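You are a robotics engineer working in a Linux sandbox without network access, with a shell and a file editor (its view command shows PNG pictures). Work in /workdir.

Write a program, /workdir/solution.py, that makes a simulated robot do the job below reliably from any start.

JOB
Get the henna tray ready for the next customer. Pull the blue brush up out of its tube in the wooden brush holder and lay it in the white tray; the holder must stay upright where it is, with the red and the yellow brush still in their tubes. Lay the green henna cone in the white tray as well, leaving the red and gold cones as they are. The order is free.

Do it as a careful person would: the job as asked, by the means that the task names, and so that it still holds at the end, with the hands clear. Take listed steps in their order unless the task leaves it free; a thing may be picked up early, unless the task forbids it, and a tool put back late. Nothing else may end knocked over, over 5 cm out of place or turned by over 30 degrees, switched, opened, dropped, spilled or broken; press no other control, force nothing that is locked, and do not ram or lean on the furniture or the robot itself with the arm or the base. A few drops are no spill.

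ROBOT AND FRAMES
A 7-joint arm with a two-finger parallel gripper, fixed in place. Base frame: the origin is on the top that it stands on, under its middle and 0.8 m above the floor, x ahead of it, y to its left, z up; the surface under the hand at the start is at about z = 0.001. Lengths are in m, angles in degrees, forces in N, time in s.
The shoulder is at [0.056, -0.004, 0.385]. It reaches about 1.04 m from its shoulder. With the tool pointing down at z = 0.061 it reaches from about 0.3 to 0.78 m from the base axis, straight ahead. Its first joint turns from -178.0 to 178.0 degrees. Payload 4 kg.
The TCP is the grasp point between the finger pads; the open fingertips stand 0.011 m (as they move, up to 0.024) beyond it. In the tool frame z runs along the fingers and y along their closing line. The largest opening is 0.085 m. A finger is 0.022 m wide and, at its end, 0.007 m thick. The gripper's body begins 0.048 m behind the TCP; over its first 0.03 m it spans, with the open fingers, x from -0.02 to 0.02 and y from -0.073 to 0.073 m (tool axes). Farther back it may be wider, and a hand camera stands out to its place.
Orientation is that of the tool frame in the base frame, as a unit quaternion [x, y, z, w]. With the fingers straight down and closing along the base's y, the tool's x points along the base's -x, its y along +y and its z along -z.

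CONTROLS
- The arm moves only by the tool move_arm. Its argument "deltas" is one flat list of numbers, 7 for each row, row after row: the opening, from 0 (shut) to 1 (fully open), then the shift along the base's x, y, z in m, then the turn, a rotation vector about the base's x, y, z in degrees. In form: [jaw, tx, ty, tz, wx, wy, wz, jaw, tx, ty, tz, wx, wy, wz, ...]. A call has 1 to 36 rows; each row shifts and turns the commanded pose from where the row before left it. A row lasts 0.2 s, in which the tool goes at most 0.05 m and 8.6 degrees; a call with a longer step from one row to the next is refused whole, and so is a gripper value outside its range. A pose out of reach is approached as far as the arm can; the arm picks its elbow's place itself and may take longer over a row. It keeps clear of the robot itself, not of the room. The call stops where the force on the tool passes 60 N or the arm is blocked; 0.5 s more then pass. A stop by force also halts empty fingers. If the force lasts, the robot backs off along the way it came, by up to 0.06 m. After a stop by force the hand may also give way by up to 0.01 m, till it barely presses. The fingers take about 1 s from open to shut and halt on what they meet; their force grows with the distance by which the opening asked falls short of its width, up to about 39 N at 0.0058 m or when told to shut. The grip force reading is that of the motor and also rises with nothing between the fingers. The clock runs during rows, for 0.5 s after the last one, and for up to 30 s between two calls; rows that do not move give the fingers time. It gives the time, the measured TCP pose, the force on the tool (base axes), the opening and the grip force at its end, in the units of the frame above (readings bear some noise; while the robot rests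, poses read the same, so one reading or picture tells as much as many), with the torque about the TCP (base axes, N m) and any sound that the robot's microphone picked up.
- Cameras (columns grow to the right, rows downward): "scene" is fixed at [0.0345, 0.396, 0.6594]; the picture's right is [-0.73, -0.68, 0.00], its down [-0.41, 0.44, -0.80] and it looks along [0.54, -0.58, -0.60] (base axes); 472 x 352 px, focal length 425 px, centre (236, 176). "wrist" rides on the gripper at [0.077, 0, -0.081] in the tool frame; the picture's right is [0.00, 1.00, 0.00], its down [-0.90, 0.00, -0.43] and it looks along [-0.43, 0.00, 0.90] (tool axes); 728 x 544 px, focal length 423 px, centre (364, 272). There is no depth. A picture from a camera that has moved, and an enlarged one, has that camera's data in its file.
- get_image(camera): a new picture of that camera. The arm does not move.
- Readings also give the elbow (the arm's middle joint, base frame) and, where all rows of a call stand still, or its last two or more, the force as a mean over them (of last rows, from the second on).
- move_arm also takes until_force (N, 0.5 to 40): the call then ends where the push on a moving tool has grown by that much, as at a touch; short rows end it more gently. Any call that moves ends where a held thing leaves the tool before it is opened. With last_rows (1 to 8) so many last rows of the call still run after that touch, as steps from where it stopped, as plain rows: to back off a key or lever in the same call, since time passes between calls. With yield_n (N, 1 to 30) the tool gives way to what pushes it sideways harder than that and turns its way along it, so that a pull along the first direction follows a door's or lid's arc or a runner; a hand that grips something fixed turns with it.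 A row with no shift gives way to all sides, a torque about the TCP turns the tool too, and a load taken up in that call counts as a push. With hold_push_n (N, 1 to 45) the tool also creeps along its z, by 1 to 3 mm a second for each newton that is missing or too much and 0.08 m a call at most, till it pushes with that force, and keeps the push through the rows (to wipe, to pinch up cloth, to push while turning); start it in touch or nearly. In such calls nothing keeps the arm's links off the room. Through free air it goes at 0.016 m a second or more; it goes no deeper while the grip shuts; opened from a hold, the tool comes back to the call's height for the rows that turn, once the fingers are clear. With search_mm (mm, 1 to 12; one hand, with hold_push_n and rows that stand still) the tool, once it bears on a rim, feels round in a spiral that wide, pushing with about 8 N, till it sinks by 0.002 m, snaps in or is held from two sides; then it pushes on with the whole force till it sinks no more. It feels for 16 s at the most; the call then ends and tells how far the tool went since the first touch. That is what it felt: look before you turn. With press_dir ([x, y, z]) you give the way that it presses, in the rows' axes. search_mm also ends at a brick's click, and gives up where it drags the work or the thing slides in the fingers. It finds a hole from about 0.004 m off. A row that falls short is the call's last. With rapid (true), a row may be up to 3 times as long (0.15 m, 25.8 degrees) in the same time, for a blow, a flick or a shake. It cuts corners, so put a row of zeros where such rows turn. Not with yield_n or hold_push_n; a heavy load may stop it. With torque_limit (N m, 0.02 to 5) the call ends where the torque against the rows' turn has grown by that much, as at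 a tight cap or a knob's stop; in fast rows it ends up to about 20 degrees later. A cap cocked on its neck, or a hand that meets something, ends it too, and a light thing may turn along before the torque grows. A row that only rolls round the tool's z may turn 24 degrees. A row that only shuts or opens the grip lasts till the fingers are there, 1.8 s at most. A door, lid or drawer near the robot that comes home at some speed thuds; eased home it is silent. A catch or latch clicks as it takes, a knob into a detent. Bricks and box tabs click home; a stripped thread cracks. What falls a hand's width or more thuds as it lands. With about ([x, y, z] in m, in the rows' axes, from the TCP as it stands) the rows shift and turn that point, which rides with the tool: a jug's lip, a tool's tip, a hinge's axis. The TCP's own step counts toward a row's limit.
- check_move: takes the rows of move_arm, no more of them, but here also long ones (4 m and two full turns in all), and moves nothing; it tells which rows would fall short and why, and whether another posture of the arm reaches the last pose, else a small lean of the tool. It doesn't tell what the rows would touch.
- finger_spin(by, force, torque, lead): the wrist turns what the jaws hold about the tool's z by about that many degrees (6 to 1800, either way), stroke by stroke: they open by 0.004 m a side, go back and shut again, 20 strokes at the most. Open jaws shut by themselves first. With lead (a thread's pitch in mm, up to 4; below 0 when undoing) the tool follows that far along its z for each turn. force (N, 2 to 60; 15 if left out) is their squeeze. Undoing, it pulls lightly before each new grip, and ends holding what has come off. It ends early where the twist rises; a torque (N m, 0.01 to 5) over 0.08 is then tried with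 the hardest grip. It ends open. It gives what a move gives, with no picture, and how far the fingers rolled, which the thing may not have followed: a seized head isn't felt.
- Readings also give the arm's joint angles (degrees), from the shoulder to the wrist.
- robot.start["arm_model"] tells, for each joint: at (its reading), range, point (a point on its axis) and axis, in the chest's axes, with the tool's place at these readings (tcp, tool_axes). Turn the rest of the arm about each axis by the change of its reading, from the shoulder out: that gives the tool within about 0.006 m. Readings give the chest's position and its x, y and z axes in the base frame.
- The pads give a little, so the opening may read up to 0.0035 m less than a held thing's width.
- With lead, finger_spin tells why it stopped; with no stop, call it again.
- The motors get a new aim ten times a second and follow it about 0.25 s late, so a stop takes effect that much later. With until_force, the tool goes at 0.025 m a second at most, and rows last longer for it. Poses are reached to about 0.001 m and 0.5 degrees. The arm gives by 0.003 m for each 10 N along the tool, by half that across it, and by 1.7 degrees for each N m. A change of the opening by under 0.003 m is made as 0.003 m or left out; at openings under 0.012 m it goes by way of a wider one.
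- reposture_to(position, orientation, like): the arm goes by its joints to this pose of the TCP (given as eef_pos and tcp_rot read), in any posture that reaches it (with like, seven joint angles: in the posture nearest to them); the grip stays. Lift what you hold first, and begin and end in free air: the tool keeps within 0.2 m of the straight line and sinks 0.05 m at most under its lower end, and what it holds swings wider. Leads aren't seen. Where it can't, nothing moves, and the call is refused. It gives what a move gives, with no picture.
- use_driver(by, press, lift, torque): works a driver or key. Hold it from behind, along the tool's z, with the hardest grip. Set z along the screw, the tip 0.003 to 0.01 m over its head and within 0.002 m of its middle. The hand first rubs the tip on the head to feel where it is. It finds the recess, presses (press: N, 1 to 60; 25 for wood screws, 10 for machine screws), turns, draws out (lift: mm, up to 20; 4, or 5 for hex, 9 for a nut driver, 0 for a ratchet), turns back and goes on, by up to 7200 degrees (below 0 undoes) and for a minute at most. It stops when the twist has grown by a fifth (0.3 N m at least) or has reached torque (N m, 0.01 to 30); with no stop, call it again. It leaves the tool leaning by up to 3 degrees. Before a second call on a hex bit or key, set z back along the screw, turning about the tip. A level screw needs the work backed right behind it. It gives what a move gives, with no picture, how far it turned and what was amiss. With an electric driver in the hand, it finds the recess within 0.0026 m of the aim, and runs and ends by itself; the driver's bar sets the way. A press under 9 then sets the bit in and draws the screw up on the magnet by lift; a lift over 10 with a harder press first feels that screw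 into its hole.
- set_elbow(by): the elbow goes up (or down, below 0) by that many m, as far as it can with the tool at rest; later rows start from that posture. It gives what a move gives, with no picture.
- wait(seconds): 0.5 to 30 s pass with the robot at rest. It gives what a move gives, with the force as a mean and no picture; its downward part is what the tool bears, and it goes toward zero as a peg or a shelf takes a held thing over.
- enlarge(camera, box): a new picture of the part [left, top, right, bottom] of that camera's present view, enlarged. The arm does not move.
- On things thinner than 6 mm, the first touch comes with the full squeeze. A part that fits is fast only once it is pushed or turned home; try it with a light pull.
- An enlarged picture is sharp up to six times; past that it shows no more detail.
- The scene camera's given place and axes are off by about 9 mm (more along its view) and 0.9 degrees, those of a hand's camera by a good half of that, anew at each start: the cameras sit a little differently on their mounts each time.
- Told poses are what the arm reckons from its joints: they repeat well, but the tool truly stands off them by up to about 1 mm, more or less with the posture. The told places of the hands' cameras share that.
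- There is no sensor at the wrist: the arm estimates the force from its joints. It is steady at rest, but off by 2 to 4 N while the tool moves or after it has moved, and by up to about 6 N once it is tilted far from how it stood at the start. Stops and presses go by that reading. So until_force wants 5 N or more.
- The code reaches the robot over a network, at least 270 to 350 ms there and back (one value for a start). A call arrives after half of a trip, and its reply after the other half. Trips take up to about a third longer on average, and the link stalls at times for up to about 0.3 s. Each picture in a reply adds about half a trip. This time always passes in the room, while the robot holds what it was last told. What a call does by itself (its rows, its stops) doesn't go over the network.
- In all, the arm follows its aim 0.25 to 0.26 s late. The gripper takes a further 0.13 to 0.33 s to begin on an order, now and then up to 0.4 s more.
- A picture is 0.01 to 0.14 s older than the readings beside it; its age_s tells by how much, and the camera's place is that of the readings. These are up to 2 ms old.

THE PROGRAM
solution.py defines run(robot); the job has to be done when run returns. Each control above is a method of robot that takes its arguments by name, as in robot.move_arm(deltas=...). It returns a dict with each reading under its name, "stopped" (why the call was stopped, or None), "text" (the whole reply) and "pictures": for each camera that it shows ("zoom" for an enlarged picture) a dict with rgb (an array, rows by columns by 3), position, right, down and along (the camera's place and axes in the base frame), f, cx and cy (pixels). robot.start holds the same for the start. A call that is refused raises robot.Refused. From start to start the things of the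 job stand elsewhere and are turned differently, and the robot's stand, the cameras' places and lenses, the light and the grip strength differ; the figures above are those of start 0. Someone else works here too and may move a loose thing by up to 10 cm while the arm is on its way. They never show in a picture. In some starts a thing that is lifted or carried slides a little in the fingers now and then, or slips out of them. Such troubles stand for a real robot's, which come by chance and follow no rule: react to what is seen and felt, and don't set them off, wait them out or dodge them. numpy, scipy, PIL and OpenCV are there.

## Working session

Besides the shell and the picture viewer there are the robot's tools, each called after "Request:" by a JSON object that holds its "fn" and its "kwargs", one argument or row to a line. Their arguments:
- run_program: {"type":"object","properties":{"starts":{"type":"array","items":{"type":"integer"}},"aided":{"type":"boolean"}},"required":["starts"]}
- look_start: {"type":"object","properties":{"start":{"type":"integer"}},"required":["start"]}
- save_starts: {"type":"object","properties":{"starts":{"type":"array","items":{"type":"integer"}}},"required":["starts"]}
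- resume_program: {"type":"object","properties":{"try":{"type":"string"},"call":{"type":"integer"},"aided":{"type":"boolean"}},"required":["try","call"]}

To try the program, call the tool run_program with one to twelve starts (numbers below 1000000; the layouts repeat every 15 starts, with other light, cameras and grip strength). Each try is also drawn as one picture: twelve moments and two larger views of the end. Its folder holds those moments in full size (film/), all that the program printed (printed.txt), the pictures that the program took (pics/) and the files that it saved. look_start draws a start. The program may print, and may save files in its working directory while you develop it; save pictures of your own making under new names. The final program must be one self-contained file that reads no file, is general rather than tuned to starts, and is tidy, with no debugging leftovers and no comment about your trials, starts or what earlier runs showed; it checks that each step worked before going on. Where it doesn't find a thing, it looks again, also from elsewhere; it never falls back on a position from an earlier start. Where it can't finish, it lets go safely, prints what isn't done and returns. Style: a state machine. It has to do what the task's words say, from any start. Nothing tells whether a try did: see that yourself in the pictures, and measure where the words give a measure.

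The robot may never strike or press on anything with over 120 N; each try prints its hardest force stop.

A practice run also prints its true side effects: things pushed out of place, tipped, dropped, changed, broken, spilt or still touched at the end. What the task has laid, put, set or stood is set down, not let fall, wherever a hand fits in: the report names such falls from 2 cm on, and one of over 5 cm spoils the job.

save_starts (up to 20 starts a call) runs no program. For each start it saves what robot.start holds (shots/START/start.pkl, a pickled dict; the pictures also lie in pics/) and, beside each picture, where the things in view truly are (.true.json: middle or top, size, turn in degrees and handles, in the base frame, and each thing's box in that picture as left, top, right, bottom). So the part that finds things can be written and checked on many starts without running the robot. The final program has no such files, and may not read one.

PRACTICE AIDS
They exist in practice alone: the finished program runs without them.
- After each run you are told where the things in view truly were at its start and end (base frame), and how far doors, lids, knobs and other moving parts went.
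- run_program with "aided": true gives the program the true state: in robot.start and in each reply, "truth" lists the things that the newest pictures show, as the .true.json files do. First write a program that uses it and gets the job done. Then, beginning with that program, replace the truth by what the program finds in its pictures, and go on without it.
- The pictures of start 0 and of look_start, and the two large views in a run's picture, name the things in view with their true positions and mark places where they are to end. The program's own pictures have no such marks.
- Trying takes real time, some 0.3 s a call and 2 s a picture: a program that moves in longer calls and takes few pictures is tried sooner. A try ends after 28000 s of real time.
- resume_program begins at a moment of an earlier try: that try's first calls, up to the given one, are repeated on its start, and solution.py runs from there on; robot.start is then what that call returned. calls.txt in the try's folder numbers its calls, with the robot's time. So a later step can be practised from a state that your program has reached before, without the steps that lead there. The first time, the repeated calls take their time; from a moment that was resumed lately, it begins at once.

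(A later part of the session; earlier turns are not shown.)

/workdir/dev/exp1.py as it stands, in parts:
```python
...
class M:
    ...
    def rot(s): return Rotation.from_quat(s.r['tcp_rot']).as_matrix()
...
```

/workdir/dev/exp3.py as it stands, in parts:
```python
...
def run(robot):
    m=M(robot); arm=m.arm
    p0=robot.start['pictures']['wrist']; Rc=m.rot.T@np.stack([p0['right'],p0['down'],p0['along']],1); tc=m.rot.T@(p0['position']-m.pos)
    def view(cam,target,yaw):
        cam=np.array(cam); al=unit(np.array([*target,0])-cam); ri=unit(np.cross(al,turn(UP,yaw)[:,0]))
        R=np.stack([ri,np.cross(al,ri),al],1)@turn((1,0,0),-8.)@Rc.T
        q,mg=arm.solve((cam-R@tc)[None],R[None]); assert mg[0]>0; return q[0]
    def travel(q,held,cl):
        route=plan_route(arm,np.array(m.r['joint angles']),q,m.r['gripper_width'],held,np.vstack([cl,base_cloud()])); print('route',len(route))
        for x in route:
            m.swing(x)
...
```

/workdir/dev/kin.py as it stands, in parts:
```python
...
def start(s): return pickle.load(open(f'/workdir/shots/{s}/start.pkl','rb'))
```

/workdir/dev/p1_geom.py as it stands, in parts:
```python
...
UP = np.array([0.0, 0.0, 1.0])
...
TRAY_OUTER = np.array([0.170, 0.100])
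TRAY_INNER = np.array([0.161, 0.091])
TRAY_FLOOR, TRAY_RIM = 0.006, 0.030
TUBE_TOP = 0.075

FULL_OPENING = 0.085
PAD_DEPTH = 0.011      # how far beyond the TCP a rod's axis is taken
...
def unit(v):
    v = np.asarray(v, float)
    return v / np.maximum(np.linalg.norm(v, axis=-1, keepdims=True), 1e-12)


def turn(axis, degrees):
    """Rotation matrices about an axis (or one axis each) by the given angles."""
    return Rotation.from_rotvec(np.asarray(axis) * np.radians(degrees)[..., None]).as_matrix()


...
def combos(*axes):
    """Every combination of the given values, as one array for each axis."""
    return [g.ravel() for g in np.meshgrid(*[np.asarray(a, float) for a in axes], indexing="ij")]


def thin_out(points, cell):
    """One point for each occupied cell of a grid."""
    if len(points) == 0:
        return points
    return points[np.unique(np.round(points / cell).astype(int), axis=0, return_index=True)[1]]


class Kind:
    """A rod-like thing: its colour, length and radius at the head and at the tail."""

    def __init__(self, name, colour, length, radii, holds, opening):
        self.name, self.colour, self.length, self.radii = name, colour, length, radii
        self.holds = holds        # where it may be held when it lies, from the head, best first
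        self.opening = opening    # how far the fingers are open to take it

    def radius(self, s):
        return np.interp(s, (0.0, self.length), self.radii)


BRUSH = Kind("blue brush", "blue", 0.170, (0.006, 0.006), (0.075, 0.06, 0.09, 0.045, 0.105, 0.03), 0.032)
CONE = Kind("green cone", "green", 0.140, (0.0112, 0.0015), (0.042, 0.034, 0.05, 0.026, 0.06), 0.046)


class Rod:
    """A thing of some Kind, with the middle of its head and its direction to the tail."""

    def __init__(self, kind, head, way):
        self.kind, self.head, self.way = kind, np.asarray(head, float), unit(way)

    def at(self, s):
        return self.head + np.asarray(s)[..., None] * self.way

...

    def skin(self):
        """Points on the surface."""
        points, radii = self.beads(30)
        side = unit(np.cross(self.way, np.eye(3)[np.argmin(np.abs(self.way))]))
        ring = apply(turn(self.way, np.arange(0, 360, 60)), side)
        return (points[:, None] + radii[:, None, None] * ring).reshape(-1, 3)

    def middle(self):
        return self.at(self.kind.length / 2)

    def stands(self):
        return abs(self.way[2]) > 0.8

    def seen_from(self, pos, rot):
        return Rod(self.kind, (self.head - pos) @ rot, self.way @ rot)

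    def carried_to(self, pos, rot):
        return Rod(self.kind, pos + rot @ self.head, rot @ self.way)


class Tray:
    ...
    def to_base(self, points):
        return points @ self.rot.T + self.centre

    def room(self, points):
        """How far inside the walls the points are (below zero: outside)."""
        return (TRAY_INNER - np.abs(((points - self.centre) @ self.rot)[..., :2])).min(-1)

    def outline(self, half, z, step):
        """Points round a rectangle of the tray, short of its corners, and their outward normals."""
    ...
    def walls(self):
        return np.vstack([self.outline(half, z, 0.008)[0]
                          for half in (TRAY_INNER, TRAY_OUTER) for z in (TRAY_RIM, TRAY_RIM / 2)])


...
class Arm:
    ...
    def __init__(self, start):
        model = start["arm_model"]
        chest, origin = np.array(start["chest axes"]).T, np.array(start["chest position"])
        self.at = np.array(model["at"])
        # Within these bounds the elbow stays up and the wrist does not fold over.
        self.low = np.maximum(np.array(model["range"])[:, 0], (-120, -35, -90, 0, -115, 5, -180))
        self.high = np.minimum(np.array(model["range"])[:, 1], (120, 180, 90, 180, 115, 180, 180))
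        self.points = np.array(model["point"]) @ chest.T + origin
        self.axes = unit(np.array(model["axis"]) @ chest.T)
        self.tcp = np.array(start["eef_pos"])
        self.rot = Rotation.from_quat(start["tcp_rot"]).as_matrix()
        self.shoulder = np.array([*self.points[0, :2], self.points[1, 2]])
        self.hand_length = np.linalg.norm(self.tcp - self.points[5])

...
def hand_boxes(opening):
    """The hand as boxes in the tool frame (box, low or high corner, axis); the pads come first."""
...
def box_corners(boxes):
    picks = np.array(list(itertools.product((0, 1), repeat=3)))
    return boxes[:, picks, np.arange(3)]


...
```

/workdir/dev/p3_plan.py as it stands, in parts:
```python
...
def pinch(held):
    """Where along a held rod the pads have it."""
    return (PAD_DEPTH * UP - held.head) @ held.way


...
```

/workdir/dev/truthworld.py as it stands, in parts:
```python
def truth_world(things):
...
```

View /workdir/dev/sheet.png

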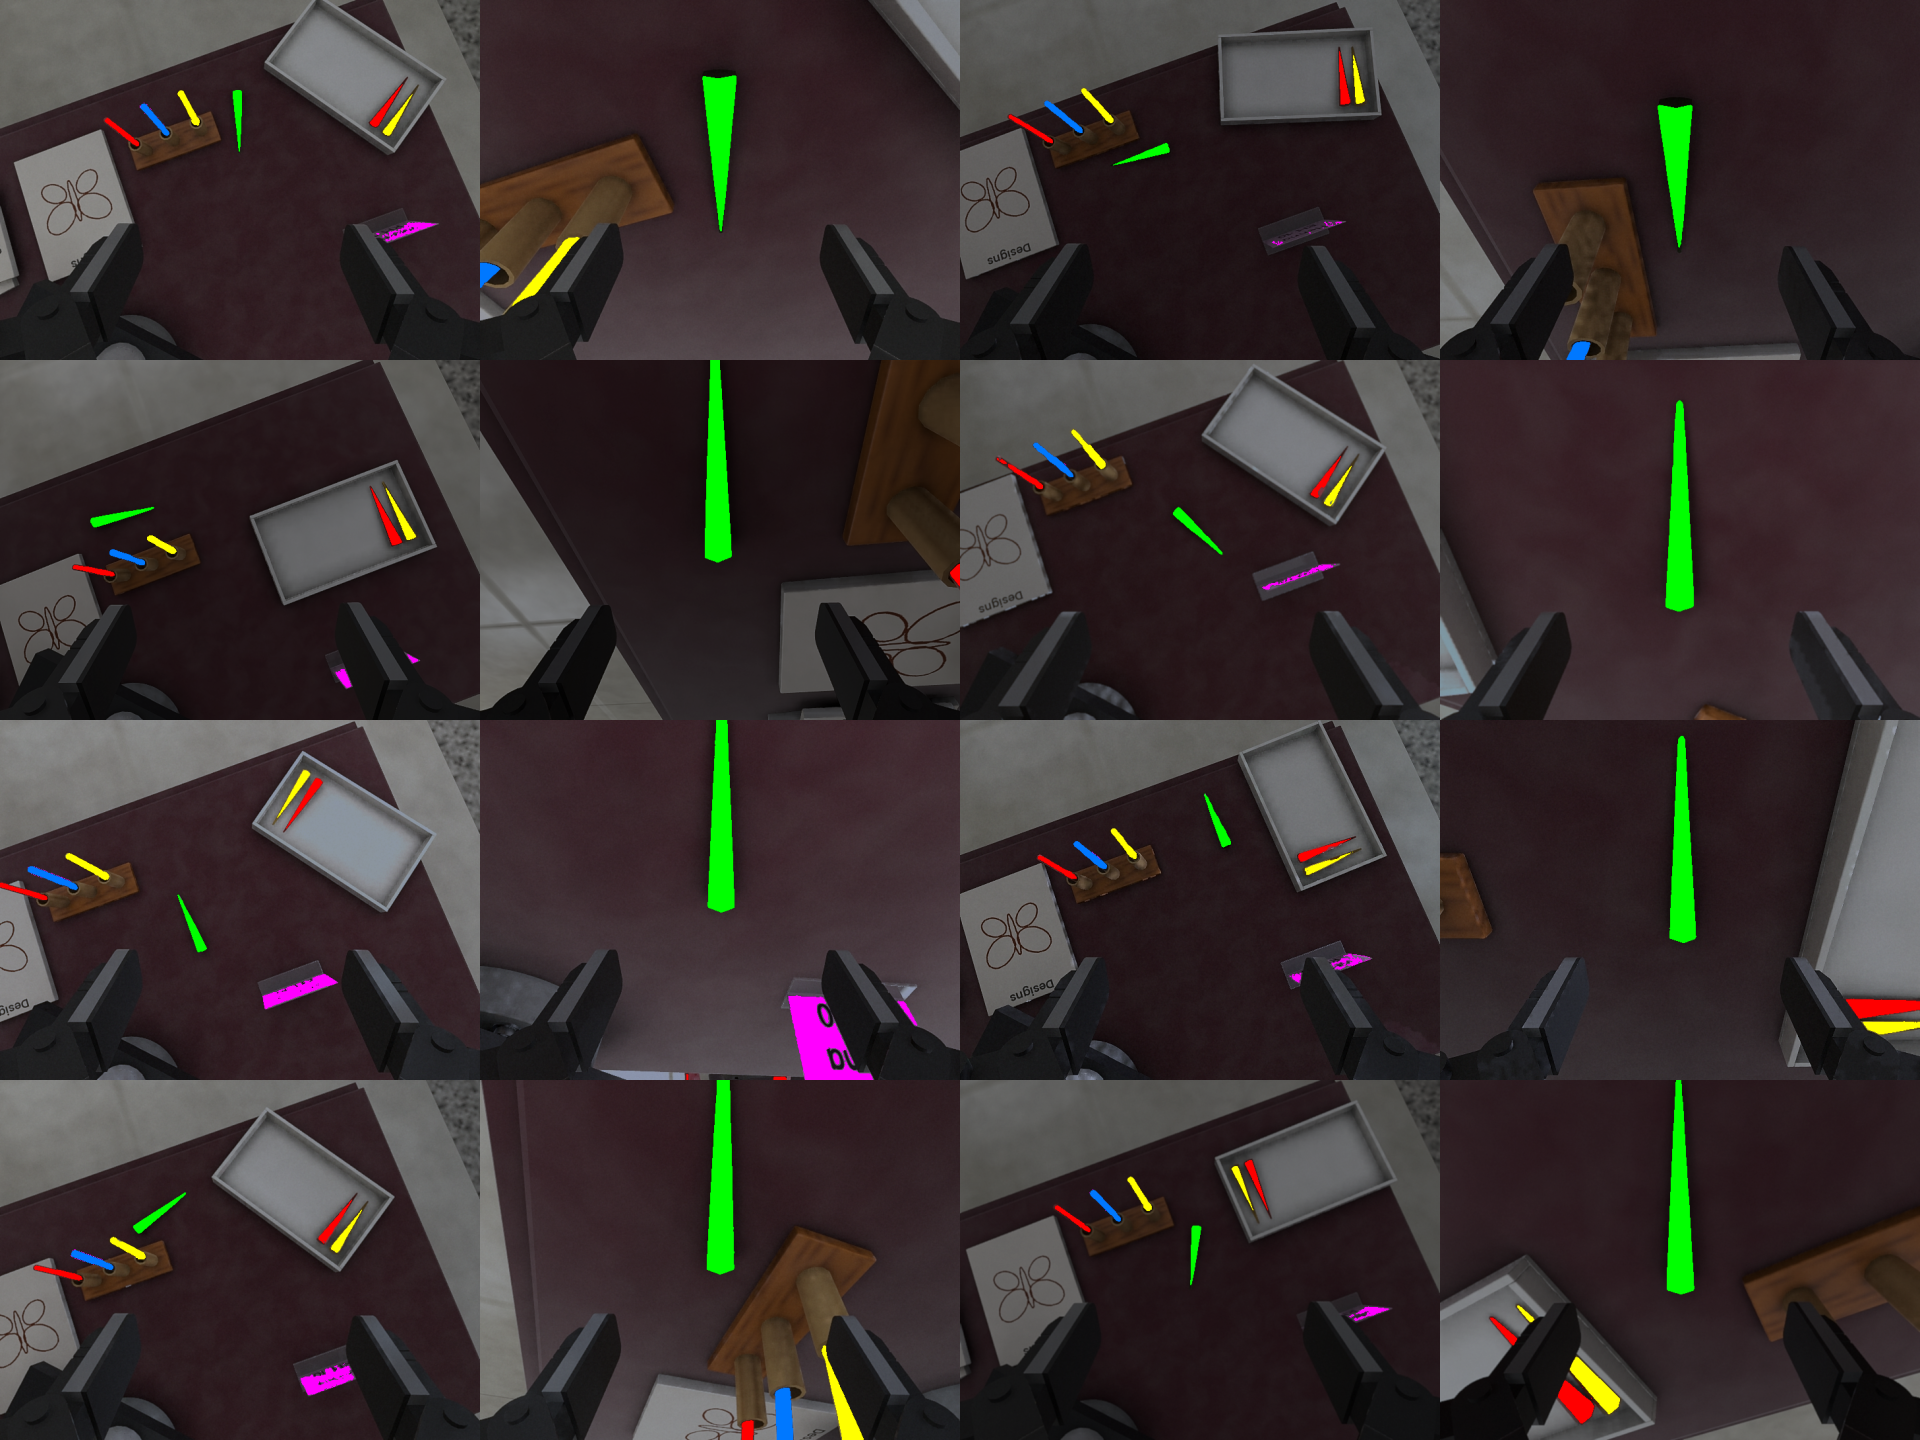

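```bash
cd /workdir; python - <<'EOF'
s=open('dev/p1_geom.py').read()
s=s.replace('''TUBE_TOP = 0.075
''','''HOLDER_HALF = np.array([0.100, 0.035])
TUBE_FOOT, TUBE_TOP, TUBE_RADIUS, TUBE_SPACING = 0.012, 0.075, 0.014, 0.065
CARD_HEIGHT = 0.10
''')
old=s[s.index('class Kind:'):s.index('class Rod:')]
new='''class Kind:
    """A rod-like thing: its length, how much of that bears its colour, its radius at head and tail."""

    def __init__(self, name, colour, length, painted, radii, holds=()):
        self.name, self.colour = name, colour
        self.length, self.painted, self.radii = length, painted, radii
        self.holds = holds    # where it may be held when it lies, from the head, best first

    def radius(self, s):
        return np.interp(s, (0.0, self.length), self.radii)


CONE = Kind("green cone", "green", 0.140, 0.140, (0.0112, 0.0015), (0.048, 0.04, 0.056, 0.03, 0.066))
BRUSH = Kind("blue brush", "blue", 0.170, 0.120, (0.006, 0.006), (0.075, 0.06, 0.09, 0.045, 0.105, 0.03))
OTHER_BRUSHES = [Kind(colour + " brush", colour, BRUSH.length, BRUSH.painted, BRUSH.radii)
                 for colour in ("red", "yellow")]


'''
s=s.replace(old,new)
old=s[s.index('    def skin(self):'):s.index('    def middle(self):')]
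new='''    def rings(self, s, count):
        """Points on the surface, in rings round the axis."""
        side = unit(np.cross(self.way, np.eye(3)[np.argmin(np.abs(self.way))]))
        angles = np.linspace(0.0, 2 * np.pi, count, endpoint=False)[:, None]
        ring = np.cos(angles) * side + np.sin(angles) * np.cross(self.way, side)
        return (self.at(s)[:, None] + self.kind.radius(s)[:, None, None] * ring).reshape(-1, 3)

    def skin(self):
        return self.rings(np.linspace(0.0, self.kind.length, 30), 6)

    def painted(self):
        """The length that shows its colour; a tube hides the rest."""
        if self.stands() and self.ends()[1, 2] < 2 * TUBE_FOOT:
            return self.kind.length - TUBE_TOP + TUBE_FOOT
        return self.kind.painted

    def ends(self):
        return self.at((0.0, self.kind.length))

'''
s=s.replace(old,new)
s=s.replace('''    def stands(self):
        return abs(self.way[2]) > 0.8
''','''    def stands(self):
        return self.way[2] < -0.8

    def apart(self, other):
        """How far the ends are from those of another rod."""
        return np.linalg.norm(self.ends() - other.ends(), axis=1).max()
''')
s=s.replace('''def thin_out(''','''def tool_pose(reading):
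    return np.array(reading["eef_pos"]), Rotation.from_quat(reading["tcp_rot"]).as_matrix()


def thin_out(''')
s=s.replace('''        self.tcp = np.array(start["eef_pos"])
        self.rot = Rotation.from_quat(start["tcp_rot"]).as_matrix()
''','''        self.tcp, self.rot = tool_pose(start)
''')
s=s.replace('(-120, -35, -90, 0, -115, 5, -180)','(-120, -12, -90, 0, -115, 5, -180)')
open('dev/p1_geom.py','w').write(s)
EOF
cat > dev/p2_vision.py <<'EOF'


# ---------------------------------------------------------------- pictures

def shot_axes(shot):
    return np.array([shot["right"], shot["down"], shot["along"]], float).T


class Camera:
    """The hand's camera. Its mount's error (shift, turn) is estimated along with the things."""

    def __init__(self, start):
        shot, (pos, rot) = start["pictures"]["wrist"], tool_pose(start)
        self.given_place = (np.array(shot["position"]) - pos) @ rot
        self.given_axes = rot.T @ shot_axes(shot)
        self.focal, self.centre = shot["f"], np.array([shot["cx"], shot["cy"]]) - 0.5
        self.gains = np.ones(3)
        self.error, self.weight = np.zeros(6), np.diag(1 / np.repeat((0.004, 0.008), 3))
        self.assume(self.error)

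    def assume(self, error):
        self.place = self.given_place + error[:3]
        self.axes = self.given_axes @ Rotation.from_rotvec(error[3:]).as_matrix()

    def balance(self, shots):
        """Take the colour cast from the lightest parts of some pictures."""
        pixels = np.vstack([shot["rgb"][::4, ::4].reshape(-1, 3) for shot in shots]).astype(float)
        pixels = pixels[pixels.max(1) < 250]
        white = np.median(pixels[pixels.sum(1) >= np.percentile(pixels.sum(1), 90)], 0) + 1
        self.gains = white.mean() / white


def colour_masks(image):
    r, g, b = cv2.split(image)
    return {"green": g - np.maximum(r, b) > 3 + 0.2 * g,
            "blue": b - np.maximum(r, g) > 4 + 0.2 * b,
            "red": r - np.maximum(g, b) > 12 + 0.5 * r,
            "yellow": (g - b > 12 + 0.42 * g) & (g > 0.68 * r) & (g < 1.05 * r),
            "tan": (g - b > 6 + 0.14 * g) & (g - b < 0.5 * g) & (g > 0.68 * r) & (g < 0.93 * r),
            "pink": (np.minimum(r, b) - g > 12 + 0.1 * r) & (b > 0.85 * r) & (b < 1.2 * r)}


def blobs(mask):
    """The outlines of a mask's patches, largest first, without specks."""
    outlines = cv2.findContours(mask.astype(np.uint8), cv2.RETR_EXTERNAL, cv2.CHAIN_APPROX_NONE)[0]
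    return sorted((o[:, 0].astype(float) for o in outlines if cv2.contourArea(o) > 10), key=len, reverse=True)


def distance_to(mask):
    return cv2.distanceTransform((~mask).astype(np.uint8), cv2.DIST_L2, 3)


def lookup(image, pixels, outside):
    """An image's values at some pixels, and `outside` beyond its borders."""
    index = np.round(pixels).astype(int)
    within = ((index >= 0) & (index < image.shape[::-1])).all(-1)
    index = index * within[..., None]
    return np.where(within, image[index[..., 1], index[..., 0]], outside)


class Picture:
    """A picture by the hand's camera, with the tool's pose and where each colour shows."""

    def __init__(self, camera, shot, opening, loaded=False):
        self.camera = camera
        self.rot = shot_axes(shot) @ camera.given_axes.T
        self.pos = np.array(shot["position"]) - self.rot @ camera.given_place
        image = cv2.GaussianBlur((shot["rgb"] * camera.gains).astype(np.float32), (0, 0), 0.8)
        self.grey = image.min(2)
        self.masks = colour_masks(image)
        self.blobs = {colour: blobs(mask) for colour, mask in self.masks.items()}
        hidden = np.ones(self.grey.shape, np.uint8)
        hidden[2:-2, 2:-2] = 0
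        self.framed = hidden == 0
        for corners in box_corners(hand_boxes(opening)[:7]):
            pixels = self.project(self.pos + corners @ self.rot.T)[0].astype(np.int32)
            cv2.fillConvexPoly(hidden, cv2.convexHull(pixels), 1)
        if loaded:
            hidden |= self.masks[CONE.colour] | self.masks[BRUSH.colour] | self.masks["tan"]
        self.clear = (distance_to(hidden > 0) > 5) & self.framed

    def eye(self):
        return self.pos + self.rot @ self.camera.place

    def project(self, points):
        """The points' pixels (far off for those behind the camera) and the pixels to a metre there."""
        local = (points - self.eye()) @ self.rot @ self.camera.axes
        scale = self.camera.focal / np.maximum(local[..., 2], 0.002)
        return self.camera.centre + local[..., :2] * scale[..., None], scale

    def at_height(self, pixel, z):
        ray = self.rot @ self.camera.axes @ (*(pixel - self.camera.centre), self.camera.focal)
        return self.eye() + ray * (z - self.eye()[2]) / min(ray[2], -1.0)

    def silhouette(self, rod):
        """Corners of the outline of the rod's coloured part."""
        pixels = self.project(rod.rings(np.array([0.0, rod.painted()]), 14))[0]
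        return pixels[cv2.convexHull(pixels.astype(np.float32), returnPoints=False)[:, 0]]

    def outside(self, rod, pixels):
        """How far the pixels lie outside the rod's silhouette (below zero: inside)."""
        corners = self.silhouette(rod)
        normals = unit((np.roll(corners, -1, 0) - corners) @ ((0.0, -1.0), (1.0, 0.0)))
        return (pixels @ normals.T - (corners * normals).sum(1)).max(1) + 0.5

    def edge(self, rod, slack, held=False):
        """Edge pixels of the rod's colour that lie within `slack` metres of its silhouette."""
        pixels = np.vstack([np.zeros((0, 2))] + self.blobs[rod.kind.colour])
        pixels = pixels[lookup(self.framed if held else self.clear, pixels, False)]
        return pixels[self.outside(rod, pixels) < slack * self.project(rod.middle())[1]]

    def support(self, rod, slack, held=False):
        """The share of the rod's sides that should show here, and the share that does."""
        s = np.linspace(0.0, rod.painted(), 24)
        across = unit(np.cross(rod.way, rod.middle() - self.eye())) * rod.kind.radius(s)[:, None]
        pixels, scale = self.project(np.vstack([rod.at(s) + across, rod.at(s) - across]))
        edge = np.vstack([[(-1e4, -1e4)]] + self.blobs[rod.kind.colour])
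        shown = lookup(self.framed, pixels, False) & (cKDTree(edge).query(pixels)[0] < 1.5 + slack * scale)
        covered = [lookup(self.masks[c], pixels, False) for c in ("red", "yellow", "blue", "green")
                   if c != rod.kind.colour]
        due = lookup(self.framed if held else self.clear, pixels, False) & ~np.any(covered, 0)
        return (due | shown).mean(), shown.mean()


def share(pictures, masks, points):
    """For each point, the share of the pictures that see it whose mask has it (nan: none sees it)."""
    seen, hits = np.zeros((2, len(points)))
    for picture, mask in zip(pictures, masks):
        pixels = picture.project(points)[0]
        sees = lookup(picture.clear, pixels, False)
        seen += sees
        hits += sees & lookup(mask, pixels, False)
    return np.where(seen > 0, hits / np.maximum(seen, 1), np.nan)


# ---------------------------------------------------------------- finding the things

def temper(misfit, knee):
    """Lessen misfits beyond the knee, so that stray edge points count for little."""
    return np.sign(misfit) * knee * np.sqrt(np.log1p((misfit / knee) ** 2))


def fit(camera, tracks, learn=False):
    """Fit the tracked things, and the camera's mount, to their edges in the pictures."""
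    cuts = np.cumsum([6] + [len(track.state) for track in tracks])[:-1]

    def misfit(x, looseness):
        error, *states = np.split(x, cuts)
        camera.assume(error)
        for track, state in zip(tracks, states):
            track.state = state
        return np.concatenate([camera.weight @ (error - camera.error)] + [t.misfit(looseness) for t in tracks])

    x = np.concatenate([camera.error] + [track.state for track in tracks])
    for looseness in (5.0, 1.0):
        result = least_squares(misfit, x, args=(looseness,), x_scale=0.01, ftol=1e-4, max_nfev=15)
        x = result.x
    misfit(x, 1.0)
    if learn:
        spread = np.linalg.inv(result.jac.T @ result.jac + np.eye(len(x)))[:6, :6]
        spread += np.diag(np.repeat((0.0005, 0.001), 3) ** 2)
        camera.error, camera.weight = x[:6], np.linalg.cholesky(np.linalg.inv(spread)).T


class RodTrack:
    """A rod (its two ends) and its edges in some pictures; prior(rod) tells what is likely."""

    def __init__(self, rod, prior, held=False):
        self.kind, self.state, self.prior, self.held = rod.kind, rod.ends().ravel(), prior, held
        self.edges = {}

    @property
    def rod(self):
        return Rod(self.kind, self.state[:3], self.state[3:] - self.state[:3])

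    def gather(self, pictures, slack):
        rod = self.rod
        for picture in pictures:
            pixels, scale = picture.edge(rod, slack, self.held), picture.project(rod.middle())[1]
            self.edges.pop(picture, None)
            if len(pixels) >= 12 and scale < picture.camera.focal / 0.04:
                self.edges[picture] = pixels[::1 + len(pixels) // 80], 0.7 + 0.0004 * scale

    def misfit(self, looseness):
        rod = self.rod
        parts = [[(np.linalg.norm(self.state[3:] - self.state[:3]) - self.kind.length) / 0.001], self.prior(rod)]
        for picture, (pixels, noise) in self.edges.items():
            off = picture.outside(rod, pixels) / noise
            parts.append(temper(off, looseness * np.where(off > 0, 2.0, 1.0)) * np.sqrt(12 / len(pixels)))
        return np.concatenate(parts)

    def merit(self, pictures, slack):
        """About the number of pictures that bear the rod out, less half of those that don't."""
        rod = self.rod
        due, shown = np.sum([picture.support(rod, slack, self.held) for picture in pictures], 0)
        if self.kind is BRUSH and not rod.stands():
            # The bristles tell its tail from its head.
            bristles = rod.at(self.kind.length - np.array([0.006, 0.012, 0.018]))
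            shown += 0.3 * np.mean([lookup(p.masks["tan"], p.project(bristles)[0], False) for p in pictures])
        return shown - 0.5 * (due - shown)


def ground_under(rod, tray):
    return TRAY_FLOOR if tray.room(rod.middle()) > 0 else 0.0


def at_rest(tray):
    """The prior for a rod that stands in a tube or lies on the table or in the tray."""
    def prior(rod):
        heights = rod.ends()[:, 2]
        if rod.stands():
            return temper(np.array([(heights[1] - TUBE_FOOT) / 0.002, np.hypot(*rod.way[:2]) / 0.2]), 2.0)
        return temper((heights - rod.kind.radii - ground_under(rod, tray)) / 0.0015, 2.0)
    return prior


def guess_rods(picture, kind):
    """Rods, lying or standing, that would explain each of the larger patches of the kind's colour."""
    heights = [kind.radii] if kind.holds else []
    if kind is not CONE:
        heights.append((TUBE_FOOT + kind.length, TUBE_TOP))
    patches = picture.blobs[kind.colour][:5]
    for pixels in patches + [np.vstack(patches[:2])] * (len(patches) > 1):
        centre = pixels.mean(0)
        axis = np.linalg.svd(pixels - centre, full_matrices=False)[2][0]
        along = (pixels - centre) @ axis
        ends = centre + np.outer((along.min(), along.max()), axis)
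        for levels, order in itertools.product(heights, (1, -1)):
            head, tail = (picture.at_height(end, z) for end, z in zip(ends[::order], levels))
            rod = Rod(kind, head, tail - head)
            if rod.stands() == (levels[0] > TUBE_TOP) and np.linalg.norm(tail - head) < 1.6 * kind.painted:
                yield rod


def find_rod(camera, pictures, kind, tray):
    """The track of the rod that the pictures bear out best, or None."""
    camera.assume(camera.error)
    tracks = [RodTrack(rod, at_rest(tray)) for picture in pictures for rod in guess_rods(picture, kind)]
    tracks.sort(key=lambda track: -track.merit(pictures, 0.01))
    best, best_merit = None, 0.7
    for track in tracks[:6]:
        for slack in (0.025, 0.008):
            track.gather(pictures, slack)
            fit(camera, [track])
        merit = track.merit(pictures, 0.001)
        if merit > best_merit and (kind.holds or track.rod.stands()):
            best, best_merit = track, merit
    return best


class TrayTrack:
    """The tray (x, y, turn in tens of radians) and its outer edge in some pictures."""

    POINTS, NORMALS = Tray(0.0, 0.0, 0.0).outline(TRAY_OUTER, TRAY_RIM, 0.016)
    SIDES = np.unique(NORMALS, axis=0, return_inverse=True)[1].ravel()

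    def __init__(self, x, y, yaw):
        self.state, self.edges = np.array([x, y, np.radians(yaw) / 10]), {}

    @property
    def tray(self):
        return Tray(*self.state[:2], np.degrees(10 * self.state[2]))

    def trace(self, picture, slack):
        """Look for the step from the dark table to the white tray across its expected outline."""
        tray = self.tray
        normals = self.NORMALS @ tray.rot.T
        wall_shows = ((picture.eye() - tray.to_base(self.POINTS)) * normals).sum(1) > 0
        points = self.POINTS - TRAY_RIM * np.outer(wall_shows, UP)
        inward = np.linspace(slack, -slack, 41)[:, None] * normals[:, None]
        lines = picture.project(tray.to_base(points)[:, None] + inward)[0].clip(-1e4, 1e4)
        due = lookup(picture.clear, lines, False).all(1)
        level = np.log(10 + cv2.remap(picture.grey, lines.astype(np.float32), None, cv2.INTER_LINEAR))
        rise = np.maximum(level - np.minimum.accumulate(level, 1), 0.0)
        step = (rise > np.clip(0.6 * rise.max(1, keepdims=True), 0.3, 0.6)).argmax(1)
        found = due & (rise.max(1) > 0.5) & (step > 3)
        pixels = lines[np.arange(len(lines)), step]
        along = picture.project(tray.to_base(points) + 0.002 * np.cross(UP, normals))[0] - lines[:, 20]
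        across = unit(along @ ((0.0, -1.0), (1.0, 0.0)))
        return due, found, (points[found], pixels[found], across[found])

    def gather(self, pictures, slack):
        for picture in pictures:
            self.edges[picture] = self.trace(picture, slack)[2]

    def misfit(self, looseness):
        tray = self.tray
        return np.concatenate([
            0.5 * temper(((pixels - picture.project(tray.to_base(points))[0]) * across).sum(1), 1.5 * looseness)
            for picture, (points, pixels, across) in self.edges.items()])

    def sides_found(self, pictures):
        """For each side, how many of its points should show and how many do."""
        traces = [self.trace(picture, 0.008) for picture in pictures]
        return [np.bincount(self.SIDES, np.sum([t[i] for t in traces], 0)) for i in (0, 1)]


def find_tray(camera, pictures):
    """The track of the light rectangle, dark round about, that holds something red and gold; or None."""
    camera.assume(camera.error)
    cell = 0.005
    xs, ys = np.arange(0.0, 1.15, cell), np.arange(-0.75, 0.75, cell)
    grid = np.stack(combos(xs, ys, [TRAY_RIM / 2]), 1)

    def plan_view(masks, unseen):
        return np.nan_to_num(share(pictures, masks, grid), nan=unseen).reshape(len(xs), -1).astype(np.float32)

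    def mean_in(view, region):
        return cv2.filter2D(view, -1, (region / region.sum()).astype(np.float32))

    light = plan_view([p.grey > 0.42 * np.percentile(p.grey, 99) for p in pictures], 0.5)
    red, gold, green, blue = (plan_view([p.masks[c] for p in pictures], 0.0)
                              for c in ("red", "yellow", "green", "blue"))
    light = np.minimum(light + red + gold + green + blue, 1.0)
    offsets = np.stack(combos(*[cell * np.arange(-48, 49)] * 2, [0.0]), 1).reshape(97, 97, 3)
    best = (-np.inf,)
    for yaw in range(0, 180, 3):
        beyond = (np.abs(offsets @ turn(UP, yaw))[..., :2] - TRAY_OUTER).max(2)
        inside, ring = beyond < -0.004, (beyond > 0.006) & (beyond < 0.026)
        cones = np.minimum(np.minimum(mean_in(red, inside), mean_in(gold, inside)) / 0.008, 1.0)
        score = 3 * mean_in(light, inside) - mean_in(light, ring) + cones
        i, j = np.unravel_index(score.argmax(), score.shape)
        best = max(best, (score[i, j], xs[i], ys[j], yaw))
    if best[0] < 2.7:
        return None
    track = TrayTrack(*best[1:])
    for slack in (0.02, 0.012, 0.008):
        track.gather(pictures, slack)
        fit(camera, [track])
    due, found = track.sides_found(pictures)
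    return track if (found > np.maximum(4, 0.3 * due)).sum() >= 3 else None


def find_held(picture, expected):
    """The rod between the pads in the tool frame, or None if the picture does not show it."""
    pad = PAD_DEPTH * UP

    def prior(rod):
        held = rod.seen_from(picture.pos, picture.rot)
        off_pad = np.cross(pad - held.head, held.way)[1]
        swung = np.linalg.norm(held.way - expected.way)
        return np.array([*held.ends()[:, 1] / 0.0015, off_pad / 0.003,
                         (pinch(held) - pinch(expected)) / 0.015, swung / 0.25])

    best, best_merit = None, 0.25
    for angle in (0, 30, -30, 60, -60):
        swing = turn((0, 1, 0), angle)
        guess = expected.carried_to(pad - swing @ pad, swing).carried_to(picture.pos, picture.rot)
        track = RodTrack(guess, prior, held=True)
        for slack in (0.012, 0.005):
            track.gather([picture], slack)
            fit(picture.camera, [track])
        merit = 1 - np.sum(track.misfit(1.0) ** 2) / 40
        due, shown = picture.support(track.rod, 0.001, held=True)
        if track.edges and shown > 0.5 * due and merit > best_merit:
            best, best_merit = track.rod.seen_from(picture.pos, picture.rot), merit + 0.03
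    picture.camera.assume(picture.camera.error)
    return best


def holder_points(brushes):
    """The holder's tubes and base, from the brushes that stand in it."""
    feet = np.array([b.at(b.kind.length - (TUBE_TOP - TUBE_FOOT) / 2) * (1, 1, 0) for b in brushes])
    a, b = max(itertools.product(feet, repeat=2), key=lambda pair: np.linalg.norm(pair[0] - pair[1]))
    u, v = combos(*[np.arange(-half, half + 0.001, 0.01) for half in HOLDER_HALF])
    k, angle, z = combos((-1, 0, 1), np.radians(np.arange(0, 360, 30)), np.linspace(TUBE_FOOT, TUBE_TOP, 7))
    base = np.stack([u, v, np.full_like(u, TUBE_FOOT)], 1)
    tubes = np.stack([k * TUBE_SPACING + TUBE_RADIUS * np.cos(angle), TUBE_RADIUS * np.sin(angle), z], 1)
    heading = np.degrees(np.arctan2(*(b - a)[1::-1]))
    return np.vstack([base, tubes]) @ turn(UP, heading).T + (a + b) / 2


def other_cone_points(pictures, tray):
    """Whatever shows red or gold in the tray."""
    u, v = combos(*[np.arange(-half, half, 0.004) for half in TRAY_INNER])
    floor = tray.to_base(np.stack([u, v, np.full_like(u, TRAY_FLOOR + 0.006)], 1))
    masks = [distance_to(p.masks["red"] | p.masks["yellow"]) < 4 for p in pictures]
    taken = floor[share(pictures, masks, floor) >= 0.5]
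    return np.vstack([taken, taken + 0.014 * UP])


def card_points(pictures):
    """The space that all pictures show in the pink of the price card."""
    space = np.stack(combos(np.arange(0.1, 1.0, 0.01), np.arange(-0.7, 0.7, 0.01),
                            np.linspace(0.01, CARD_HEIGHT, 6)), 1)
    masks = [distance_to(cv2.medianBlur(p.masks["pink"].astype(np.uint8), 3) > 0) < 7 for p in pictures]
    return space[share(pictures, masks, space) > 0.7]


class Scene:
    """What a round of pictures shows: the tray, the rods and the things to keep clear of."""

    def __init__(self, camera, pictures, held=None):
        self.tracks, self.tray_track = {}, find_tray(camera, pictures)
        if self.tray_track is None:
            return
        for kind in (CONE, BRUSH, *OTHER_BRUSHES):
            track = None if kind is held else find_rod(camera, pictures, kind, self.tray_track.tray)
            if track:
                self.tracks[kind] = track
        fit(camera, [self.tray_track, *self.tracks.values()], learn=True)
        self.tray = self.tray_track.tray
        standing = [track.rod for track in self.tracks.values() if track.rod.stands()]
        parts = [self.tray.walls(), other_cone_points(pictures, self.tray), card_points(pictures)]
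        self.fixed = np.vstack(parts + ([holder_points(standing)] if standing else []))

    def cloud(self, but=None):
        """Points on everything in the way, except the given kind of rod."""
        skins = [track.rod.skin() for kind, track in self.tracks.items() if kind is not but]
        return thin_out(np.vstack([self.fixed] + skins), 0.005)

    def in_tray(self, kind):
        """Whether that rod is seen to lie in the tray, below the rim."""
        if kind not in self.tracks:
            return False
        ends = self.tracks[kind].rod.ends()
        return self.tray.room(ends).min() > -0.004 and ends[:, 2].max() < TRAY_RIM
EOF
cat > dev/tv.py <<'EOF'
import pickle,glob,time,sys
for f in ('p1_geom','p2_vision','p3_plan','truthworld'): exec(open(f'dev/{f}.py').read())
np.set_printoptions(precision=1,suppress=True,linewidth=170)
def cam_of(log):
    e=[x for x in log if x['cam']=='wrist'][0]
    return Camera({'pictures':{'wrist':e['pic']},'eef_pos':e['pos'],'tcp_rot':Rotation.from_matrix(e['rot']).as_quat()})
def merged(es):
    allt={}
    for e in es:
        for n in {t['name'] for t in e['truth']}:
            new=[t for t in e['truth'] if t['name']==n]
            allt[n]=new
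    return truth_world(sum(allt.values(),[]))
def err(a,b):
    d=(a.ends()-b.ends()); side=unit(np.cross(b.way,UP)); up=np.cross(side,b.way)
    return np.array([d[0]@b.way,d[0]@side,d[1]@side,d[0]@up,d[1]@up])*1000
if __name__=='__main__':
  for f in sorted(glob.glob('runs/006*/log.pkl'))+['runs/003_start9/log.pkl']:
    log=pickle.load(open(f,'rb')); S=[e for e in log if e['tag']=='survey']
    if len(S)<3: continue
    t0=time.time(); cam=cam_of(log); cam.balance([e['pic'] for e in S]); P=[Picture(cam,e['pic'],0.085) for e in S]
    sc=Scene(cam,P); W=merged(S)
    print(f,'%.1fs'%(time.time()-t0),'mount',cam.error*1000,'sd',np.sqrt(np.diag(np.linalg.inv(cam.weight.T@cam.weight)))*1000)
    if sc.tray_track is None: print('  NO TRAY'); continue
    d=sc.tray.pose-W['tray'].pose; print('  tray',d[:2]*1000,round((d[2]+90)%180-90,1),sc.tray_track.sides_found(P),[k.colour for k in sc.tracks],len(sc.fixed))
    for k,n in ((CONE,'cone'),(BRUSH,'brush')):
        if k in sc.tracks: print('  ',n,err(sc.tracks[k].rod,W[n]),round(sc.tracks[k].merit(P,0.001),2))
    for i,e in enumerate(log):
        for k,n in ((CONE,'cone'),(BRUSH,'brush')):
            if e['tag'] in (n+' over',n+' entry',n+' at'):
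                p=Picture(cam,e['pic'],e['w']); tr=sc.tracks[k]; pre=p.support(tr.rod,0.003); tr.gather([p],0.008); fit(cam,[tr])
                print('    ',e['tag'],err(tr.rod,merged(log[:i+1])[n]),np.round(pre,2).tolist(),np.round(p.support(tr.rod,0.002),2).tolist())
EOF
python dev/tv.py
```

```text
runs/006_start0/log.pkl 6.7s mount [-1.4  1.3 -1.7 -7.6 -6.8 -3. ] sd [2.  1.4 1.3 3.  2.4 4.2]
  tray [ 0.3 -1.7] 0.3 [array([20., 43., 56., 34.]), array([13., 24., 56., 23.])] ['green', 'blue', 'red', 'yellow'] 1885
   cone [ 0.2 -1.9 -2.   1.4  0.3] 2.79
   brush [ 2.9 -1.9 -2.9 -0.2  3.5] 2.94
     cone over [-0.1 -1.9 -1.9  1.1 -0. ] [1.0, 1.0] [1.0, 1.0]
     cone entry [-0.4 -1.9 -1.8  0.8 -0.3] [1.0, 1.0] [1.0, 1.0]
     brush over [ 3.3 -0.9 -1.8  0.4  5. ] [1.0, 0.65] [1.0, 1.0]
     brush entry [ 3.3 -0.9 -2.1  0.8  6.2] [1.0, 1.0] [1.0, 1.0]
runs/006_start1/log.pkl 7.5s mount [  8.8   9.5   2.4   7.7 -18.5  23.7] sd [2.3 1.9 1.4 3.3 2.9 5. ]
  tray [ 3.4 -7.9] -1.8 [array([22., 56., 59., 36.]), array([ 4., 37., 59., 35.])] ['green', 'blue', 'red', 'yellow'] 1884
   cone [-2.5  6.7  9.5  0.4 -0.7] 2.69
   brush [  2.9  -6.4  -6.4 -13.5  -9.5] 3.0
     cone over [-1.6  7.1  7.8  0.4 -0.1] [1.0, 0.21] [1.0, 0.17]
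     cone entry [-0.9  5.1  4.3  0.4 -0.8] [1.0, 0.21] [1.0, 0.96]
runs/006_start10/log.pkl 5.9s mount [ 3.1  1.1  3.9 -1.4 -3.2  9.7] sd [1.3 1.8 1.2 2.2 2.7 4.1]
  tray [1.1 2.1] 0.3 [array([27., 63., 57., 36.]), array([27., 63., 57., 36.])] ['green', 'blue', 'red', 'yellow'] 2095
   cone [ 1.1  0.6  1.4  0.8 -0.2] 2.94
   brush [ 4.2  0.7 -4.1 -1.5  2.8] 2.34
     cone over [ 1.4 -0.3  0.8  1.  -0.3] [0.96, 0.96] [0.96, 0.96]
     cone entry [ 1.2 -0.2  0.7  0.8 -0.3] [0.88, 0.88] [0.88, 0.88]
runs/006_start11/log.pkl 6.1s mount [-0.9  0.5 12.4 -0.2  1.   4.1] sd [1.9 1.6 1.2 2.9 2.5 4.5]
  tray [-3.   0.6] -0.4 [array([22., 54., 56., 35.]), array([19., 41., 56., 23.])] ['green', 'blue', 'red', 'yellow'] 1737
   cone [0.8 1.1 1.9 1.9 0.1] 2.78
   brush [ 1.5  0.4 -0.1  1.5  1.3] 2.72
     cone over [0.7 1.2 1.4 2.  0.2] [1.0, 1.0] [1.0, 1.0]
     cone entry [0.9 1.3 1.4 1.9 0.3] [1.0, 1.0] [1.0, 1.0]
runs/006_start12/log.pkl 5.6s mount [-0.7  1.3  1.5 -5.8 -2.1  2.9] sd [1.5 1.6 1.1 2.4 2.5 4. ]
  tray [1. 0.] -0.6 [array([20., 54., 58., 36.]), array([16., 46., 58., 36.])] ['green', 'blue', 'red', 'yellow'] 2032
   cone [2.6 2.5 1.6 1.1 0.5] 2.91
   brush [ 1.4 -2.8 -3.8 -3.2 -1.7] 2.6
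     cone over [2.4 2.7 1.8 1.  0.5] [0.92, 0.92] [0.92, 0.92]
     cone entry [2.4 2.7 1.7 0.7 0.5] [0.83, 0.83] [0.83, 0.83]
runs/006_start2/log.pkl 5.7s mount [ 4.5 -0.9 -4.1  5.9  0.2  3.6] sd [1.8 1.5 1.5 2.5 2.6 4.1]
  tray [-2.8 -1.7] -0.1 [array([24., 37., 61., 31.]), array([24., 37., 61.,  4.])] ['green', 'blue', 'red', 'yellow'] 1940
   cone [ 1.7  0.1 -0.6  1.7 -0.3] 2.81
   brush [ 1.6 -0.6 -2.6 -0.   1.5] 2.72
     cone over [ 1.4  0.4 -0.4  2.  -0.2] [1.0, 1.0] [1.0, 1.0]
     cone entry [ 1.4  0.3 -0.6  2.  -0.1] [1.0, 1.0] [1.0, 1.0]
runs/006_start3/log.pkl 5.9s mount [-2.2  1.5  5.5 -6.6 -2.6 -3. ] sd [1.5 1.7 1.1 2.4 2.6 4.2]
  tray [-0.5 -1.2] -0.3 [array([27., 63., 63., 36.]), array([27., 60., 63., 32.])] ['green', 'blue', 'red', 'yellow'] 2058
   cone [ 4.  -1.3  0.8  1.3  0.7] 2.81
   brush [ 1.9 -3.4 -3.4 -1.3 -2. ] 2.09
     cone over [ 2.5 -0.6  0.5  1.6  0.6] [0.88, 0.88] [0.92, 0.92]
     cone entry [ 2.7 -0.6  0.5  1.5  0.5] [0.83, 0.83] [0.83, 0.83]
runs/006_start5/log.pkl 6.0s mount [-2.6 -0.4  2.3 -3.2 -2.9  5.8] sd [1.9 1.5 1.5 3.1 2.6 4.4]
  tray [0.2 1. ] -0.1 [array([24., 58., 47., 36.]), array([ 7., 57., 43., 36.])] ['green', 'blue', 'red', 'yellow'] 1825
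   cone [-0.4 -0.9 -0.8  0.5 -0.6] 2.59
   brush [ 3.5 -0.2 -1.4 -2.6  1.7] 2.59
     cone over [ 0.1 -1.1 -1.   0.8 -0.2] [1.0, 1.0] [1.0, 1.0]
     cone entry [ 0.4 -1.1 -1.1  0.7 -0.1] [0.96, 0.96] [0.96, 0.96]
runs/006_start7/log.pkl 5.9s mount [ 0.5  3.5 -4.7 -4.5 -7.9  9.7] sd [1.9 1.9 1.4 2.8 2.9 4.7]
  tray [-0.1  0.1] -0.1 [array([18., 59., 46., 36.]), array([ 0., 50., 42., 36.])] ['green', 'blue', 'red', 'yellow'] 1885
   cone [2.8 1.2 1.9 1.  0.3] 2.84
   brush [ 4.2 -1.5 -3.  -1.1  1. ] 2.91
     cone over [1.8 0.3 0.6 0.8 0.4] [1.0, 0.98] [1.0, 1.0]
     cone entry [1.9 0.5 0.7 0.8 0.4] [1.0, 0.98] [1.0, 0.96]Traceback (most recent call last):
  File "/workdir/dev/tv.py", line 22, in <module>
    sc=Scene(cam,P); W=merged(S)
  File "<string>", line 398, in __init__
  File "<string>", line 238, in find_rod
  File "<string>", line 223, in guess_rods
    return _nx.concatenate(arrs, 0, dtype=dtype, casting=casting)
           ~~~~~~~~~~~~~~~^^^^^^^^^^^^^^^^^^^^^^^^^^^^^^^^^^^^^^^
ValueError: need at least one array to concatenate
```

```bash
cd /workdir; sed -i 's/    for pixels in patches + \[np.vstack(patches\[:2\])\] \* (len(patches) > 1):/    for pixels in patches + ([np.vstack(patches[:2])] if len(patches) > 1 else []):/' dev/p2_vision.py
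cat > dev/ov.py <<'EOF'
exec(open('dev/tv.py').read().split("if __name__")[0])
def draw(p,rgb,sc,Z=1):
    im=cv2.resize(rgb[:,:,::-1],None,fx=Z,fy=Z,interpolation=cv2.INTER_CUBIC).copy()
    def P(px): return np.round(((px+0.5)*Z-0.5)*16).astype(np.int32)
    im[cv2.resize((~p.clear).astype(np.uint8),None,fx=Z,fy=Z)>0]//=2
    for k,t in sc.tracks.items(): cv2.polylines(im,[P(p.silhouette(t.rod).clip(-1e4,1e4))],True,(255,255,255),1,cv2.LINE_AA,4)
    if p in sc.tray_track.edges:
        pts,px,_=sc.tray_track.edges[p]
        for q in P(px): cv2.circle(im,tuple(q.tolist()),24,(0,0,255),-1,cv2.LINE_AA,4)
        for q in P(p.project(sc.tray.to_base(pts))[0]): cv2.circle(im,tuple(q.tolist()),16,(0,255,0),-1,cv2.LINE_AA,4)
    return im
if __name__=='__main__':
    log=pickle.load(open(sys.argv[1]+'/log.pkl','rb')); S=[e for e in log if e['tag']=='survey']
    cam=cam_of(log); cam.balance([e['pic'] for e in S]); P=[Picture(cam,e['pic'],0.085) for e in S]
    sc=Scene(cam,P)
    for p,e in zip(P,S):
        print((p.pos-e['pos'])*1000,e['pic']['age_s'],e['pic']['f'])
        pts,px,ac=sc.tray_track.edges[p]; print(((px-p.project(sc.tray.to_base(pts))[0])*ac).sum(1))
    ims=[draw(p,e['pic']['rgb'],sc,1.3) for p,e in zip(P,S)]
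    cv2.imwrite('dev/sheet.png',np.vstack([np.hstack(ims[:2]),np.hstack([ims[2],0*ims[2]])]))
EOF
python dev/ov.py runs/006_start1
```

```text
[ 0.  0. -0.] 0.025 423.4
[-0.5 -0.2  0.   0.1 -0.1  0.1 -0.1  0.4 -0.   0.3 -0.2  0.1 -2.1 -1.7 -2.1 -1.9 -2.2 -2.2 -2.2 -2.2 -2.2 -2.2 -2.3 -2.3 -2.3 -2.3 -2.3 -1.8  0.7  0.5  0.7  0.7  0.7
  0.5  0.3  0.3  0.3  0.5  0.3  0.3  0.3  0.   0.   0.   0.3]
[0.2 0.4 0.2] 0.055 423.4
[ 0.3  0.2  0.1 -0.  -0.6 -1.6 -1.3 -1.  -1.5 -1.2 -1.2 -1.4 -1.3 -1.3 -0.7 -0.4  1.6  1.1  0.8  0.7  0.7  0.7  0.6  0.4  0.6  0.6  0.8  0.5  0.5  0.7 -0.4 -1.  -0.4
 -0.7 -0.7 -0.7 -0.7 -0.7 -1.  -1.3 -0.8 -0.8 -0.8 -0.8 -1.1 -0.8 -0.3 -0.8 -1.1 -1.1 -0.6]
[-0.8 -0.4 -0.1] 0.036 423.4
[ 1.7  1.4  1.4  1.5  1.5  1.5  1.5  1.6  1.3  1.6  1.6 -1.3 -1.7 -1.7 -1.4 -1.5 -1.5 -1.8 -1.2 -1.6 -1.6 -0.1 -0.1 -0.1 -0.5  0.2  0.1 -0.5  0.1 -0.6 -0.6  0.   0.
 -0.3 -0.3 -0.  -0.1 -0.7 -0.1 -0.4 -0.1  0.4]
```

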